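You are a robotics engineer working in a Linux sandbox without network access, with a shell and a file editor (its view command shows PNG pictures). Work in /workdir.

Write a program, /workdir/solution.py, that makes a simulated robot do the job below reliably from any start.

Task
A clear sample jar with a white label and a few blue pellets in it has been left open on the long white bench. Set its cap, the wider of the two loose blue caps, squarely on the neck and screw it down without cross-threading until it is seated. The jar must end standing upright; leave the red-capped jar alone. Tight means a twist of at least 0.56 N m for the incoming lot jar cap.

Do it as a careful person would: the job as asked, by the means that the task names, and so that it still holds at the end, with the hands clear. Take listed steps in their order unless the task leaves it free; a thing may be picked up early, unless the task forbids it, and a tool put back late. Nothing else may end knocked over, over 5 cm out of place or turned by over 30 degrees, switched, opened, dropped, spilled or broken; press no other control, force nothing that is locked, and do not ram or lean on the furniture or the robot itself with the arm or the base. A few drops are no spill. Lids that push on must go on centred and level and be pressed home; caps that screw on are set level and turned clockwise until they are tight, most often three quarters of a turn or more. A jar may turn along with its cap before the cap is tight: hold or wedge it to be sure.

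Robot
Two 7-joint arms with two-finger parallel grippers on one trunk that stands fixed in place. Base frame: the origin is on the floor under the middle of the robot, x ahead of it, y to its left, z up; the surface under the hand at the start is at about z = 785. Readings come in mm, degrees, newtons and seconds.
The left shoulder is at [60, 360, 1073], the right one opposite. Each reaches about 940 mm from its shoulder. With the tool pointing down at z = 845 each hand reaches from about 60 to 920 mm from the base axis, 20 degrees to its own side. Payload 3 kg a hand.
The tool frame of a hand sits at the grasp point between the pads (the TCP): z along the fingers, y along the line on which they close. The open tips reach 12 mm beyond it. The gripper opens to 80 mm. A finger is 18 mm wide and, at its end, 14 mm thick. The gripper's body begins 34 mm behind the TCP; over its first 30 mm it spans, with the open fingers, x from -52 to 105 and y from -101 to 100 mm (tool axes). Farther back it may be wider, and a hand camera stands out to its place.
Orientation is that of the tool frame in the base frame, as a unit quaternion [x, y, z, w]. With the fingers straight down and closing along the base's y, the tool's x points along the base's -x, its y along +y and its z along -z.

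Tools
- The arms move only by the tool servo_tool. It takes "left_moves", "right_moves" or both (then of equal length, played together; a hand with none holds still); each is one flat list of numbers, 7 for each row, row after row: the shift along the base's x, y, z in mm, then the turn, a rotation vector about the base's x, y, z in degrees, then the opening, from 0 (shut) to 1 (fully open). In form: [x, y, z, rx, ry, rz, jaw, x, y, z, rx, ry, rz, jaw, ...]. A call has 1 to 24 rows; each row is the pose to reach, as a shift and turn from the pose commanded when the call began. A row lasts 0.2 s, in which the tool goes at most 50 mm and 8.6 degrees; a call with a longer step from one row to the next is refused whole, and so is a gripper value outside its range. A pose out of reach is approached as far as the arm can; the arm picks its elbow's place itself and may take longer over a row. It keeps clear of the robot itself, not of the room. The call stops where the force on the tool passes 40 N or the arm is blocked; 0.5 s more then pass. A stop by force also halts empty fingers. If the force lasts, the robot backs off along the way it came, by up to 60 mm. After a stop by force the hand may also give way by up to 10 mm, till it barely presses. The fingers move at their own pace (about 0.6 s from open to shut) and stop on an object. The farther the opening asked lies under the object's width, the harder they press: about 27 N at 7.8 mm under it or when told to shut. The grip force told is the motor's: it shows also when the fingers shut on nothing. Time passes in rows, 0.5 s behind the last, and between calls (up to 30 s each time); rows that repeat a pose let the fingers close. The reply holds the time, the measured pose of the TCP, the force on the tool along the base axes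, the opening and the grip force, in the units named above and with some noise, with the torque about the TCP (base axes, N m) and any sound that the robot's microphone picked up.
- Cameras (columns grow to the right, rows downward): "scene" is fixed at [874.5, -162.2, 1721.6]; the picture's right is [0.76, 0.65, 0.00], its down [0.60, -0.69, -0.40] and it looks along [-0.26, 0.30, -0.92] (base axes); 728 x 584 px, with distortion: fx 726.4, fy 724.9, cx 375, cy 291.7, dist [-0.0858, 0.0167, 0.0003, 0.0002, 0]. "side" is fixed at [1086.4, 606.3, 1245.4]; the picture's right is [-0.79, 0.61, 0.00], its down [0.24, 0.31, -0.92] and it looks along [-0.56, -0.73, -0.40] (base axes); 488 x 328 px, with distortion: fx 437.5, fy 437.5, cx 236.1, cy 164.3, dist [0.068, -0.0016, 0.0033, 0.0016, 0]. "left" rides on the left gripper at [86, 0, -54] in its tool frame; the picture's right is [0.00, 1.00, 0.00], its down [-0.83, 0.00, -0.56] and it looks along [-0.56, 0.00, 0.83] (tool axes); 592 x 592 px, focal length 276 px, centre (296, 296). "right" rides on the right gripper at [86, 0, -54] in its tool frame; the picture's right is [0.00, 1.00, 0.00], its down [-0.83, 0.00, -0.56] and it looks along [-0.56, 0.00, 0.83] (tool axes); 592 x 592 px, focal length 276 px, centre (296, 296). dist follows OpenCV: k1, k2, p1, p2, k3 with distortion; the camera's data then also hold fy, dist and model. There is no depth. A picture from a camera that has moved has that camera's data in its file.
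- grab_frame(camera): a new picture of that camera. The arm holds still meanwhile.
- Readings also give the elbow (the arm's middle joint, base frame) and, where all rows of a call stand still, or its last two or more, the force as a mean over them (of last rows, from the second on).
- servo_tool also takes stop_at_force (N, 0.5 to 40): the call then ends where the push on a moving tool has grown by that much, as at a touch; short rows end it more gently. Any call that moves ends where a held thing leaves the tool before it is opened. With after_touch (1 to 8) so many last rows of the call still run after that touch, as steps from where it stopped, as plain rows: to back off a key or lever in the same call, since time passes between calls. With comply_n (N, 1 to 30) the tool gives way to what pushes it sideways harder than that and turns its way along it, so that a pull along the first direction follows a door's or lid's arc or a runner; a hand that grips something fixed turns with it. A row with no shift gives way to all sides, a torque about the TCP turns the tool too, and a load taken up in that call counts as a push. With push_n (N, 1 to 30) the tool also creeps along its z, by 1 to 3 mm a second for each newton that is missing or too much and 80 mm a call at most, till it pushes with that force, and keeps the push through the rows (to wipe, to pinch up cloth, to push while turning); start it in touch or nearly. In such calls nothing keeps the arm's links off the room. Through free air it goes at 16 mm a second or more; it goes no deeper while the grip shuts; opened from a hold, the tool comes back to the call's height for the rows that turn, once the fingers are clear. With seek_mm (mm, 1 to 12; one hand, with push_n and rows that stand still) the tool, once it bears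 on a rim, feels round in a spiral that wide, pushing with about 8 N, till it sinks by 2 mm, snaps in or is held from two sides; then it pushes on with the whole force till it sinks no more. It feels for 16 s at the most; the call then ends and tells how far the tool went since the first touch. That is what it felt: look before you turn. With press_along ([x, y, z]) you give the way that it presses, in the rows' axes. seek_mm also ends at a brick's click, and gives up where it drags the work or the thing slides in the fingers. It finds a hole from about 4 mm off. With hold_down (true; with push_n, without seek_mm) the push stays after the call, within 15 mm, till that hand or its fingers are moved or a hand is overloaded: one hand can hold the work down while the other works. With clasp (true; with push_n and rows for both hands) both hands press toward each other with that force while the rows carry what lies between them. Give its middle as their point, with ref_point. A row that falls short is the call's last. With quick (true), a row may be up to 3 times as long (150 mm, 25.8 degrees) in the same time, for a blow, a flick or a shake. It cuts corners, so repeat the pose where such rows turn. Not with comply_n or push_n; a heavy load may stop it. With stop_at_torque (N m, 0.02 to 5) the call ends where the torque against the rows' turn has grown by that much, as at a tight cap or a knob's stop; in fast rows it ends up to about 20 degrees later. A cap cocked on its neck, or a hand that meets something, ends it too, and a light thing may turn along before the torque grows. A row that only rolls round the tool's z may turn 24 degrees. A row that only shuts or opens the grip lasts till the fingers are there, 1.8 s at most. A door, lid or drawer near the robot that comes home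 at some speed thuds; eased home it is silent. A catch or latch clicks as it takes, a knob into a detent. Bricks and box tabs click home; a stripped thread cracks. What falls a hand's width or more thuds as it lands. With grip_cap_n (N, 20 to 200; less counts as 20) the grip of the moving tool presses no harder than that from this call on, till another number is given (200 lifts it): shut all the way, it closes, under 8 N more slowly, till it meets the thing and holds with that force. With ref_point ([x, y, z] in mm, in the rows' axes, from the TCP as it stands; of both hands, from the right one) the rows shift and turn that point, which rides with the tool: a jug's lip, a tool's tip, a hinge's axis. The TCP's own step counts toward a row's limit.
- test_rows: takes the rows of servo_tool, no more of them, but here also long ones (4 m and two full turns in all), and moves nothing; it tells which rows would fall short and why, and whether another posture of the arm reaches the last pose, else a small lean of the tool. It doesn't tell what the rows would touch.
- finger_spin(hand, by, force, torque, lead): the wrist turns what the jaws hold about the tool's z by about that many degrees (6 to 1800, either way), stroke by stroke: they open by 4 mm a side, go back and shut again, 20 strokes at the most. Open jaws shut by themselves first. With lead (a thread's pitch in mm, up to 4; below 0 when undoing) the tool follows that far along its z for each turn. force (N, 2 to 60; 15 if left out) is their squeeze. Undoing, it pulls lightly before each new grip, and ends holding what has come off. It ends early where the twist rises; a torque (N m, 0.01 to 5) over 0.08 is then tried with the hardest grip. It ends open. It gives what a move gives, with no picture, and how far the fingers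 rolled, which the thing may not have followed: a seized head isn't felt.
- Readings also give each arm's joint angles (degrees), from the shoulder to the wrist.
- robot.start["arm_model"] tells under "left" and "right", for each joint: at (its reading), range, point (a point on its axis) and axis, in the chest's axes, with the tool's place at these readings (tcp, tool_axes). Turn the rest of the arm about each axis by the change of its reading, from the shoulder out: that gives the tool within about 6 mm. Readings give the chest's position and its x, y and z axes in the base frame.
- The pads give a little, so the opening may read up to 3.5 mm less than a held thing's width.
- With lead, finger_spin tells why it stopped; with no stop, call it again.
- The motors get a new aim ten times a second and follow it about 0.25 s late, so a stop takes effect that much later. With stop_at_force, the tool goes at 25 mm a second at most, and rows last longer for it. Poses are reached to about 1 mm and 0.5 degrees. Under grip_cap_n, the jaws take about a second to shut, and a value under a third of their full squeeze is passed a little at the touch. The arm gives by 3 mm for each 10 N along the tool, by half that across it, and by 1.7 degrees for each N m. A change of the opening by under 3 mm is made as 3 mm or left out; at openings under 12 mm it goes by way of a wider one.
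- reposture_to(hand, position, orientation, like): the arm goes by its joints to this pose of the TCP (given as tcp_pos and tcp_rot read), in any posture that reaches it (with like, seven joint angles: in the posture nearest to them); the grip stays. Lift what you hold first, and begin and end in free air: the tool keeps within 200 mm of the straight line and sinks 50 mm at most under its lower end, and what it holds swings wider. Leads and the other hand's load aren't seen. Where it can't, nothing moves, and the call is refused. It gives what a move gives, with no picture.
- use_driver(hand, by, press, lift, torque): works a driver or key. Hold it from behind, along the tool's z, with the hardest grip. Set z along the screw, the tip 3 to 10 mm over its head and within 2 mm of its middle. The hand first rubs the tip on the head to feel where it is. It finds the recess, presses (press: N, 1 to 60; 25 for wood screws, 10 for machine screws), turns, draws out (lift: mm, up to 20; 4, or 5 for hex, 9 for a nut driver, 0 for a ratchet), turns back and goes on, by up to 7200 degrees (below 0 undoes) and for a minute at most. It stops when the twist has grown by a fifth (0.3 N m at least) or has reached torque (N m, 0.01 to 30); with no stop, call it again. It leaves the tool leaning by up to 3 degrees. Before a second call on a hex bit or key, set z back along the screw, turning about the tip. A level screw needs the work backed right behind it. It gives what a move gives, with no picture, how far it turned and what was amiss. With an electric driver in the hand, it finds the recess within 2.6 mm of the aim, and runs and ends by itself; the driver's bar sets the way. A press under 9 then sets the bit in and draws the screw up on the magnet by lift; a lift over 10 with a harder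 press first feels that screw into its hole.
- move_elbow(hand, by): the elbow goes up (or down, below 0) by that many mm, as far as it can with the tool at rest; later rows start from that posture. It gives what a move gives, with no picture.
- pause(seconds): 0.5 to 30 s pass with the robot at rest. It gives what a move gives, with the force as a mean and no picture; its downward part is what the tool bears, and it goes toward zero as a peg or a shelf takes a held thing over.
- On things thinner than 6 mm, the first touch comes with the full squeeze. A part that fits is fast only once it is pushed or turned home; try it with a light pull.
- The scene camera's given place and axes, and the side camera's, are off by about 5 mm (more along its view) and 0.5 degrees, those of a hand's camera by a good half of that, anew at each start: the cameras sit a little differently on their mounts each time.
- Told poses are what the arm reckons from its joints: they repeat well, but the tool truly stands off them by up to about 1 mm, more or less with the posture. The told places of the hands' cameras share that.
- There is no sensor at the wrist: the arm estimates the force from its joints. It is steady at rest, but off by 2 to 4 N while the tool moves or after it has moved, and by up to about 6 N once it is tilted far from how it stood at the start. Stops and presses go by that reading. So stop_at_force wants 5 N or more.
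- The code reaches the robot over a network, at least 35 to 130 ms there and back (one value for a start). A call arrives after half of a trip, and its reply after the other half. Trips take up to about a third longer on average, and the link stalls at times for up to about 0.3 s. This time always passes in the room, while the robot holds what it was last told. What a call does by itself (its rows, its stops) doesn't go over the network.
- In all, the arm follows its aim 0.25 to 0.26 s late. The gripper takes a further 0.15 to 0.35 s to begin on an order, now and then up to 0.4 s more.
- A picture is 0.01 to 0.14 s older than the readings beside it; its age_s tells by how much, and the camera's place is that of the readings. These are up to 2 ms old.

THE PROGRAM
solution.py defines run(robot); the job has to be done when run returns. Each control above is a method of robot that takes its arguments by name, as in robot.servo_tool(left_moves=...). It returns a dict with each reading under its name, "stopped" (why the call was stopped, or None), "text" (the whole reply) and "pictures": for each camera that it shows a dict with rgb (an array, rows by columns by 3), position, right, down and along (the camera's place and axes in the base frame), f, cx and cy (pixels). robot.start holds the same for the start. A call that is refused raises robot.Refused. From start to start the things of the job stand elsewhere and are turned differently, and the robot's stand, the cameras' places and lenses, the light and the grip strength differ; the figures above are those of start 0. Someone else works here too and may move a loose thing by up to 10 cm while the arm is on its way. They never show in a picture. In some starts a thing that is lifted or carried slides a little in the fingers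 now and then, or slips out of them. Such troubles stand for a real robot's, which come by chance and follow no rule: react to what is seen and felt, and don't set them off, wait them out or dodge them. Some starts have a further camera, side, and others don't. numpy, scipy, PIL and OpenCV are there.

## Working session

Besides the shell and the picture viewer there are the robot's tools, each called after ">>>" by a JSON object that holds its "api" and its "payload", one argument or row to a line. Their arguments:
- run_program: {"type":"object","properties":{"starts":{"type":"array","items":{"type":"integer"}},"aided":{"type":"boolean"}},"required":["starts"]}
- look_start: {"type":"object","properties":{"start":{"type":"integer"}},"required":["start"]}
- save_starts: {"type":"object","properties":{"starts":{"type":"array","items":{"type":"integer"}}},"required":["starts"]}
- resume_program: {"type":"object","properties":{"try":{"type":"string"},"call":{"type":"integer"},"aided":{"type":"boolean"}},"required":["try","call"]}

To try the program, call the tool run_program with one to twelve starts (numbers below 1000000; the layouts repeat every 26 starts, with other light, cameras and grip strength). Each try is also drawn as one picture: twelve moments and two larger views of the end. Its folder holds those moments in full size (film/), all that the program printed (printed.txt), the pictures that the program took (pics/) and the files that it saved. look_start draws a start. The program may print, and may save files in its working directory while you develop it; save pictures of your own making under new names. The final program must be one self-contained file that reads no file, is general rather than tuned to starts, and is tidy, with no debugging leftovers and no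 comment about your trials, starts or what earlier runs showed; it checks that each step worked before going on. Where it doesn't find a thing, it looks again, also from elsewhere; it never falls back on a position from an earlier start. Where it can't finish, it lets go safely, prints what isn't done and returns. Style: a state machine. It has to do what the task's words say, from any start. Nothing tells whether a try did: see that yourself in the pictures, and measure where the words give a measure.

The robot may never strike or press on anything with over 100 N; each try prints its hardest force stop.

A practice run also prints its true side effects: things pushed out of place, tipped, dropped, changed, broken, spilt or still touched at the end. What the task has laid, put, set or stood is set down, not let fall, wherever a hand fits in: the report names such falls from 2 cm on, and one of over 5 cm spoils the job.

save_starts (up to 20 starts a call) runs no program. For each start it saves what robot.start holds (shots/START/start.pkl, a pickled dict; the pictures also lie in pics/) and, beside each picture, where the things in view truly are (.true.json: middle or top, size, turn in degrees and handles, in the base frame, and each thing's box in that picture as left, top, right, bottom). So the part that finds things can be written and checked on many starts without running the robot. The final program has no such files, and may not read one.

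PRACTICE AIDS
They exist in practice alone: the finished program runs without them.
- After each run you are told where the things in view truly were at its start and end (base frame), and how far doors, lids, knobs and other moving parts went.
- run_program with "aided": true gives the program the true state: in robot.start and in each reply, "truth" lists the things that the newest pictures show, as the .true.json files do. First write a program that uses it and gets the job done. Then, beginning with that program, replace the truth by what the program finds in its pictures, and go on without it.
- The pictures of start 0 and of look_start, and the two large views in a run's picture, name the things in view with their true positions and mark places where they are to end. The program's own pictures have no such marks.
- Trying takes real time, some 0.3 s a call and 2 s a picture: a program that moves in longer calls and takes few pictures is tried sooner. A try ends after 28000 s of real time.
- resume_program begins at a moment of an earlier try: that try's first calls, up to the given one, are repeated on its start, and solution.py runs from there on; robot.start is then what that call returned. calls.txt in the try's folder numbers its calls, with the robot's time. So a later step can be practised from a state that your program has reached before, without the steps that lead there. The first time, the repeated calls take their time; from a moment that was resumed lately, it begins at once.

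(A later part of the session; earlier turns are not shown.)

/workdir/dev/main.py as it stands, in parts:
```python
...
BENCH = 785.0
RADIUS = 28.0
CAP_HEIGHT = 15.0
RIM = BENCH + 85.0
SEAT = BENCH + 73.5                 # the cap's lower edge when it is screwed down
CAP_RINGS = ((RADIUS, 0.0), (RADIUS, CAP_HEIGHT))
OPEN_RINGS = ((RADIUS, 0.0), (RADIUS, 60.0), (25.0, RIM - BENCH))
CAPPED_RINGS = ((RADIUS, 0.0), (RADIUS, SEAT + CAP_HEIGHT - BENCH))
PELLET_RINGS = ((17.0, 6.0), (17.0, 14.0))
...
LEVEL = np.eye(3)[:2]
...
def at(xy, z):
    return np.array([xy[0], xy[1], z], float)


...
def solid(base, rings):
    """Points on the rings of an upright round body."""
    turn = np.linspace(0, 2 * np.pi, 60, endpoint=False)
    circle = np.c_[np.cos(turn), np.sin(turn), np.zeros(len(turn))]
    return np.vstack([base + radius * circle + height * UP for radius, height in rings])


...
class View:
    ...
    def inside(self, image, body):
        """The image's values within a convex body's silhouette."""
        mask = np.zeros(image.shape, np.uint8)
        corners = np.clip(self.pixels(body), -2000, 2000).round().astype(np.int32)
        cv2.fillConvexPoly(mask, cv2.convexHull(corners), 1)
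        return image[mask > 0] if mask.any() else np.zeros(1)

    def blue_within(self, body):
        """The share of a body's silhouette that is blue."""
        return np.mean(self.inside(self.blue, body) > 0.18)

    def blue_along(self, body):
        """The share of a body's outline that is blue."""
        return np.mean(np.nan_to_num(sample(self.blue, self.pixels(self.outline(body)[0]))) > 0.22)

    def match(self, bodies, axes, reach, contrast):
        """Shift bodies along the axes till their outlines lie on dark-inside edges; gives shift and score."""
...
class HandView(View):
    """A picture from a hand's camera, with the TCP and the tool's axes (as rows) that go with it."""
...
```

View /workdir/dev/v.png

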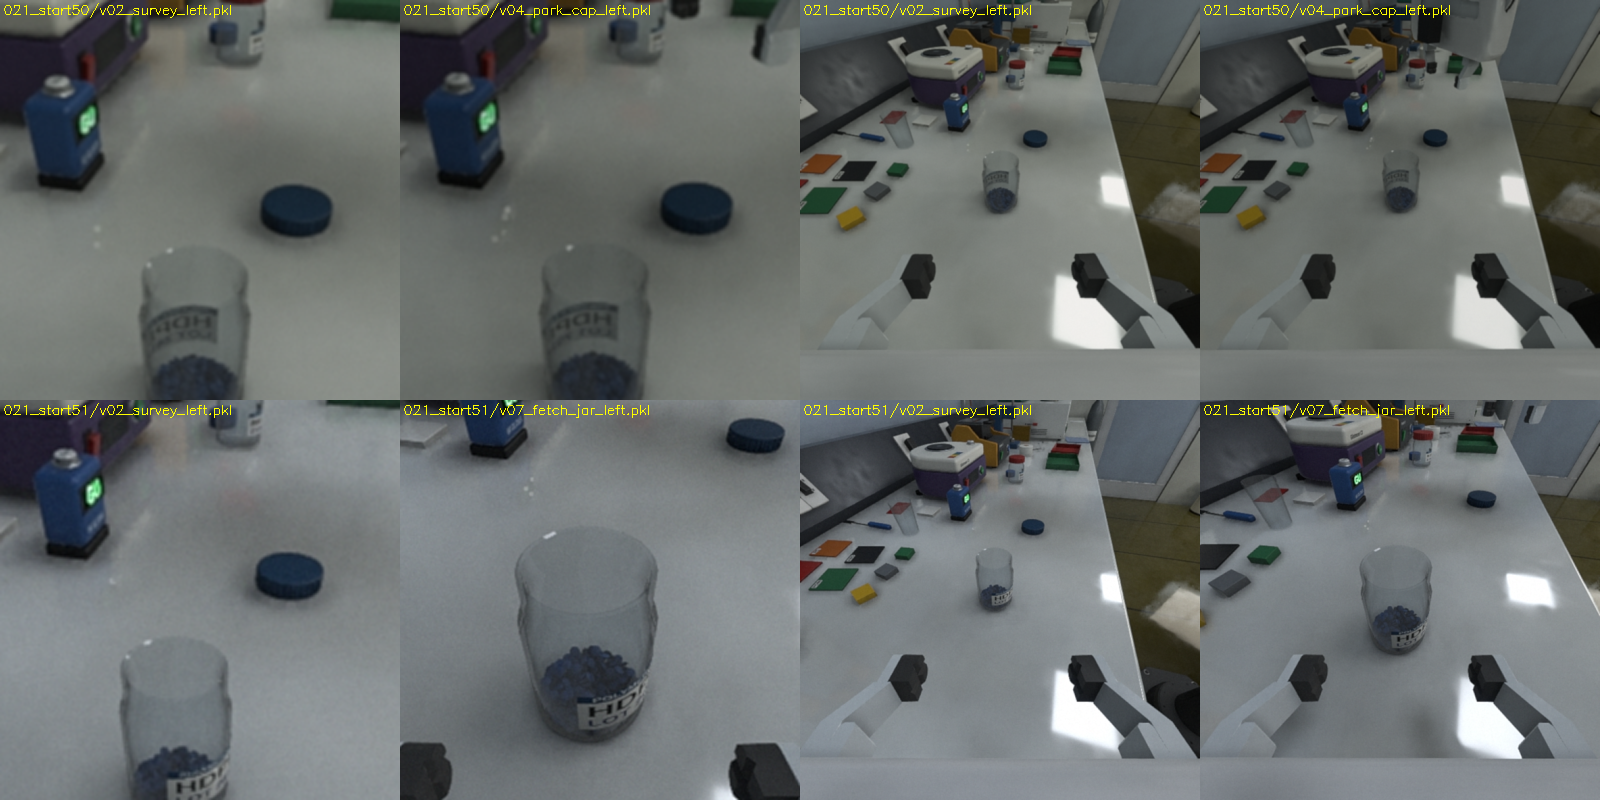

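```bash
cd /workdir && cat > dev/t10.py <<'E'
import sys,glob,pickle,numpy as np,cv2,collections
sys.path.insert(0,'/workdir/dev')
from main import *
from multiprocessing import Pool
def one(f):
    d=pickle.load(open(f,'rb')); st=f.split('/')[-1][4:-4].lstrip('_')
    if d['jar'] is None: return
    v=HandView(d['pic']); v.origin=v.origin+d['mount']@v.tool; spot=d['jar']
    if any(k in st for k in ('tighten','return','inspect')):
        bodies = [solid(at(spot, BENCH), CAPPED_RINGS), solid(at(spot, SEAT), CAP_RINGS)]
        shift, score = v.match(bodies, LEVEL, 15, 0.2)
        top = solid(at(spot, SEAT) + shift, [(RADIUS - 3, CAP_HEIGHT)])
        return f,'capped',[score,v.blue_within(top)]
    shift, score = v.match([solid(at(spot, BENCH), OPEN_RINGS)], LEVEL, 24, 0.15)
    base = at(spot, BENCH) + shift
    pellets = solid(base, PELLET_RINGS)
    wall = solid(base, [(radius - 2, height) for radius, height in OPEN_RINGS])
    mouth = solid(base, [(RADIUS - 6, RIM - BENCH - 10)])
    return f,'set' if 'set' in st else 'open',[score,v.blue_along(wall),np.percentile(v.inside(v.blue, pellets), 80),iqr(v.inside(v.light, pellets)),np.mean(v.inside(v.red, mouth) > 0.3),np.linalg.norm(shift)]
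if __name__=='__main__':
    fs=sum((glob.glob(f'runs/{a}*/v*_left.pkl') for a in sys.argv[1:]),[])
    R=[r for r in Pool(4).map(one,fs) if r]
    np.set_printoptions(precision=3,suppress=True,linewidth=200)
    for k in ('open','set','capped'):
        a=np.array([r[2] for r in R if r[1]==k]); names=[r[0][5:] for r in R if r[1]==k]
        print(k,len(a)); print(np.percentile(a,[0,2,10,50,90,100],axis=0))
        print([names[i] for i in a.argmin(0)]); print([names[i] for i in a.argmax(0)])
E
nproc; python dev/t10.py 018 019 021
```

```text
2
open 200
[[ 0.551  0.     0.144  0.066  0.     0.   ]
 [ 0.602  0.     0.158  0.068  0.     0.   ]
 [ 0.645  0.     0.21   0.08   0.     0.3  ]
 [ 0.717  0.     0.258  0.131  0.     1.53 ]
 [ 0.783  0.     0.301  0.496  0.     5.202]
 [ 0.817  0.111  0.347  0.546  0.    18.639]]
['021_start46/v04_park_cap_left.pkl', '018_start4/v07_fetch_jar_left.pkl', '019_start10/v09_centre_jar_left.pkl', '021_start50/v21_survey_left.pkl', '018_start4/v04_park_cap_left.pkl', '019_start1/v06_fetch_jar_left.pkl']
['019_start3/v02_survey_left.pkl', '019_start11/v02_survey_left.pkl', '021_start42/v08_fetch_jar_left.pkl', '019_start5/v11_pick_cap_left.pkl', '018_start4/v04_park_cap_left.pkl', '019_start8/v02_survey_left.pkl']
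set 27
[[0.483 0.181 0.127 0.076 0.    0.3  ]
 [0.484 0.188 0.129 0.081 0.    0.585]
 [0.509 0.194 0.135 0.087 0.    1.082]
 [0.586 0.194 0.18  0.139 0.    2.184]
 [0.634 0.208 0.214 0.499 0.    3.925]
 [0.655 0.208 0.24  0.534 0.    5.433]]
['019_start10/v15_set_cap_left.pkl', '019_start11/v13_set_cap_left.pkl', '021_start48/v15_set_cap_left.pkl', '021_start50/v41_set_cap_left.pkl', '018_start4/v15_set_cap_left.pkl', '021_start43/v15_set_cap_left.pkl']
['019_start2/v15_set_cap_left.pkl', '019_start5/v15_set_cap_left.pkl', '021_start42/v15_set_cap_left.pkl', '019_start5/v15_set_cap_left.pkl', '018_start4/v15_set_cap_left.pkl', '019_start12/v15_set_cap_left.pkl']
capped 78
[[0.854 0.996]
 [0.857 0.999]
 [0.871 1.   ]
 [0.898 1.   ]
 [0.925 1.   ]
 [0.936 1.   ]]
['021_start40/v18_tighten_left.pkl', '021_start50/v46_inspect_left.pkl']
['019_start7/v20_inspect_left.pkl', '018_start4/v20_inspect_left.pkl']
```

```bash
cd /workdir && sed -n 1,200p dev/t5.py | head -40; cat dev/t7.py; cat dev/data.py; ls shots | wc -l
```

```text
import sys,glob,pickle,time; sys.path.insert(0,'/workdir/dev')
from data import *; from vision import *
np.set_printoptions(precision=2,suppress=True,linewidth=200,floatmode='fixed',sign=' ')
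def items():
    for i in range(40):
        s,T=start(i); j=np.array(T[JAR]['centre'][:2]); c=np.array(T[CAP]['centre'][:2] if CAP in T else CAPS[i%26])
        for cam in('scene','left','right'): yield cam+'0',i,s['pictures'][cam],j,c
    for f in sorted(glob.glob('runs/013_*/v*.pkl')):
        d=pickle.load(open(f,'rb')); tag=f.split('_')[-1][:-4]
        if tag=='scene': continue
        yield tag,f.split('/')[1][9:],d['pic'],np.array(d['truth'][JAR]['centre'][:2]),np.array(d['truth'][CAP]['centre'][:2])
if __name__=='__main__':
  rec=[]
  for tag,i,p,j,c in items():
    v=View(p); seen=[]; seenj=[]
    for o in v.blue_patches():
        pts=v.on_level(o,BENCH+8); g=pts.mean(0); size=np.linalg.norm(pts-g,axis=1).mean()
        if not(450<g[0]<1150 and abs(g[1])<700) or size>50: continue
        if size>17 and all(distance(g,q)>6 for q in seen):
            seen.append(g); xy,f=cap_feats(v,g); rec.append(('cap',tag,i,distance(xy,c)<22,distance(xy,j)<35,xy-c,f))
        g=v.on_level(o,BENCH+20).mean(0)
        if all(distance(g,q)>12 for q in seenj):
            seenj.append(g); xy,f=jar_feats(v,g); rec.append(('jar',tag,i,distance(xy,j)<(22 if tag=='scene0' else 14),distance(xy,c)<35,xy-c,f))
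  pickle.dump(rec,open('dev/rec.pkl','wb'))
import sys,time; sys.path.insert(0,'/workdir/dev')
from t5 import items
from main import *
from collections import defaultdict
np.set_printoptions(precision=1,suppress=True,linewidth=200)
R=defaultdict(lambda:Counter()); t=time.time(); n=0
for tag,i,p,j,c in items():
    v=View(p); n+=1
    for kind,f,tr,near in(('cap',find_cap,c,None),('jar',find_open_jar,j,None),('capN',find_cap,c,c+[5,-4]),('jarN',find_open_jar,j,j+[9,9]),('capped',find_capped_jar,np.array([0,0]),None)):
        r=f(v,near); k='none' if r is None else 'ok' if distance(r,tr)<24 else 'FALSE'
        R[tag,kind][k]+=1
        if k=='FALSE' and kind!='capped': print(tag,i,kind,r-c)
for k in sorted(R): print(k,dict(R[k]))
print((time.time()-t)/n)
import pickle,json,glob,numpy as np
JAR='incoming lot jar'; CAP='incoming lot jar cap'
CAPS={1:(830,-100),4:(830,-100),14:(780,-100),17:(830,-150)}
def start(i):
    s=pickle.load(open(f'/workdir/shots/{i}/start.pkl','rb')); T={}
    for k in (i,i%26,i%26+26):
        for f in glob.glob(f'/workdir/shots/{k}/pics/*.true.json'):
            for t in json.load(open(f))['things']: T.setdefault(t['name'],t)
    return s,T
40
```

>>> {"api": "save_starts", "payload": {
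  "starts": [60,61,62,63,64,65,66,67,68,69,70,71,72,73,74,75,76,77,78,79]
}}

```text
shots/60: start.pkl, pics/000_scene.true.json, pics/000_right.true.json, pics/000_left.true.json, pics/000_side.true.json
shots/61: start.pkl, pics/000_scene.true.json, pics/000_right.true.json, pics/000_left.true.json, pics/000_side.true.json
shots/62: start.pkl, pics/000_scene.true.json, pics/000_right.true.json, pics/000_left.true.json, pics/000_side.true.json
shots/63: start.pkl, pics/000_scene.true.json, pics/000_right.true.json, pics/000_left.true.json, pics/000_side.true.json
shots/64: start.pkl, pics/000_scene.true.json, pics/000_right.true.json, pics/000_left.true.json, pics/000_side.true.json
shots/65: start.pkl, pics/000_scene.true.json, pics/000_right.true.json, pics/000_left.true.json, pics/000_side.true.json
shots/66: start.pkl, pics/000_scene.true.json, pics/000_right.true.json, pics/000_left.true.json, pics/000_side.true.json
shots/67: start.pkl, pics/000_scene.true.json, pics/000_right.true.json, pics/000_left.true.json, pics/000_side.true.json
shots/68: start.pkl, pics/000_scene.true.json, pics/000_right.true.json, pics/000_left.true.json, pics/000_side.true.json
shots/69: start.pkl, pics/000_scene.true.json, pics/000_right.true.json, pics/000_left.true.json, pics/000_side.true.json
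shots/70: start.pkl, pics/000_scene.true.json, pics/000_right.true.json, pics/000_left.true.json, pics/000_side.true.json
shots/71: start.pkl, pics/000_scene.true.json, pics/000_right.true.json, pics/000_left.true.json, pics/000_side.true.json
shots/72: start.pkl, pics/000_scene.true.json, pics/000_right.true.json, pics/000_left.true.json, pics/000_side.true.json
shots/73: start.pkl, pics/000_scene.true.json, pics/000_right.true.json, pics/000_left.true.json, pics/000_side.true.json
shots/74: start.pkl, pics/000_scene.true.json, pics/000_right.true.json, pics/000_left.true.json, pics/000_side.true.json
shots/75: start.pkl, pics/000_scene.true.json, pics/000_right.true.json, pics/000_left.true.json, pics/000_side.true.json
shots/76: start.pkl, pics/000_scene.true.json, pics/000_right.true.json, pics/000_left.true.json, pics/000_side.true.json
shots/77: start.pkl, pics/000_scene.true.json, pics/000_right.true.json, pics/000_left.true.json, pics/000_side.true.json
shots/78: start.pkl, pics/000_scene.true.json, pics/000_right.true.json, pics/000_left.true.json, pics/000_side.true.json
shots/79: start.pkl, pics/000_scene.true.json, pics/000_right.true.json, pics/000_left.true.json, pics/000_side.true.json
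```

>>> {"api": "save_starts", "payload": {
  "starts": [80,81,82,83,84,85,86,87,88,89,90,91,92,93,94,95,96,97,98,99]
}}

```text
shots/80: start.pkl, pics/000_scene.true.json, pics/000_right.true.json, pics/000_left.true.json, pics/000_side.true.json
shots/81: start.pkl, pics/000_scene.true.json, pics/000_right.true.json, pics/000_left.true.json, pics/000_side.true.json
shots/82: start.pkl, pics/000_scene.true.json, pics/000_right.true.json, pics/000_left.true.json, pics/000_side.true.json
shots/83: start.pkl, pics/000_scene.true.json, pics/000_right.true.json, pics/000_left.true.json, pics/000_side.true.json
shots/84: start.pkl, pics/000_scene.true.json, pics/000_right.true.json, pics/000_left.true.json, pics/000_side.true.json
shots/85: start.pkl, pics/000_scene.true.json, pics/000_right.true.json, pics/000_left.true.json, pics/000_side.true.json
shots/86: start.pkl, pics/000_scene.true.json, pics/000_right.true.json, pics/000_left.true.json, pics/000_side.true.json
shots/87: start.pkl, pics/000_scene.true.json, pics/000_right.true.json, pics/000_left.true.json, pics/000_side.true.json
shots/88: start.pkl, pics/000_scene.true.json, pics/000_right.true.json, pics/000_left.true.json, pics/000_side.true.json
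shots/89: start.pkl, pics/000_scene.true.json, pics/000_right.true.json, pics/000_left.true.json, pics/000_side.true.json
shots/90: start.pkl, pics/000_scene.true.json, pics/000_right.true.json, pics/000_left.true.json, pics/000_side.true.json
shots/91: start.pkl, pics/000_scene.true.json, pics/000_right.true.json, pics/000_left.true.json, pics/000_side.true.json
shots/92: start.pkl, pics/000_scene.true.json, pics/000_right.true.json, pics/000_left.true.json, pics/000_side.true.json
shots/93: start.pkl, pics/000_scene.true.json, pics/000_right.true.json, pics/000_left.true.json, pics/000_side.true.json
shots/94: start.pkl, pics/000_scene.true.json, pics/000_right.true.json, pics/000_left.true.json, pics/000_side.true.json
shots/95: start.pkl, pics/000_scene.true.json, pics/000_right.true.json, pics/000_left.true.json, pics/000_side.true.json
shots/96: start.pkl, pics/000_scene.true.json, pics/000_right.true.json, pics/000_left.true.json, pics/000_side.true.json
shots/97: start.pkl, pics/000_scene.true.json, pics/000_right.true.json, pics/000_left.true.json, pics/000_side.true.json
shots/98: start.pkl, pics/000_scene.true.json, pics/000_right.true.json, pics/000_left.true.json, pics/000_side.true.json
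shots/99: start.pkl, pics/000_scene.true.json, pics/000_right.true.json, pics/000_left.true.json, pics/000_side.true.json
```

>>> {"api": "save_starts", "payload": {
  "starts": [100,101,102,103,104,105,106,107,108,109,110,111,112,113,114,115,116,117,118,119]
}}

```text
shots/100: start.pkl, pics/000_scene.true.json, pics/000_right.true.json, pics/000_left.true.json, pics/000_side.true.json
shots/101: start.pkl, pics/000_scene.true.json, pics/000_right.true.json, pics/000_left.true.json, pics/000_side.true.json
shots/102: start.pkl, pics/000_scene.true.json, pics/000_right.true.json, pics/000_left.true.json, pics/000_side.true.json
shots/103: start.pkl, pics/000_scene.true.json, pics/000_right.true.json, pics/000_left.true.json, pics/000_side.true.json
shots/104: start.pkl, pics/000_scene.true.json, pics/000_right.true.json, pics/000_left.true.json, pics/000_side.true.json
shots/105: start.pkl, pics/000_scene.true.json, pics/000_right.true.json, pics/000_left.true.json, pics/000_side.true.json
shots/106: start.pkl, pics/000_scene.true.json, pics/000_right.true.json, pics/000_left.true.json, pics/000_side.true.json
shots/107: start.pkl, pics/000_scene.true.json, pics/000_right.true.json, pics/000_left.true.json, pics/000_side.true.json
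shots/108: start.pkl, pics/000_scene.true.json, pics/000_right.true.json, pics/000_left.true.json, pics/000_side.true.json
shots/109: start.pkl, pics/000_scene.true.json, pics/000_right.true.json, pics/000_left.true.json, pics/000_side.true.json
shots/110: start.pkl, pics/000_scene.true.json, pics/000_right.true.json, pics/000_left.true.json, pics/000_side.true.json
shots/111: start.pkl, pics/000_scene.true.json, pics/000_right.true.json, pics/000_left.true.json, pics/000_side.true.json
shots/112: start.pkl, pics/000_scene.true.json, pics/000_right.true.json, pics/000_left.true.json, pics/000_side.true.json
shots/113: start.pkl, pics/000_scene.true.json, pics/000_right.true.json, pics/000_left.true.json, pics/000_side.true.json
shots/114: start.pkl, pics/000_scene.true.json, pics/000_right.true.json, pics/000_left.true.json, pics/000_side.true.json
shots/115: start.pkl, pics/000_scene.true.json, pics/000_right.true.json, pics/000_left.true.json, pics/000_side.true.json
shots/116: start.pkl, pics/000_scene.true.json, pics/000_right.true.json, pics/000_left.true.json, pics/000_side.true.json
shots/117: start.pkl, pics/000_scene.true.json, pics/000_right.true.json, pics/000_left.true.json, pics/000_side.true.json
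shots/118: start.pkl, pics/000_scene.true.json, pics/000_right.true.json, pics/000_left.true.json, pics/000_side.true.json
shots/119: start.pkl, pics/000_scene.true.json, pics/000_right.true.json, pics/000_left.true.json, pics/000_side.true.json
```

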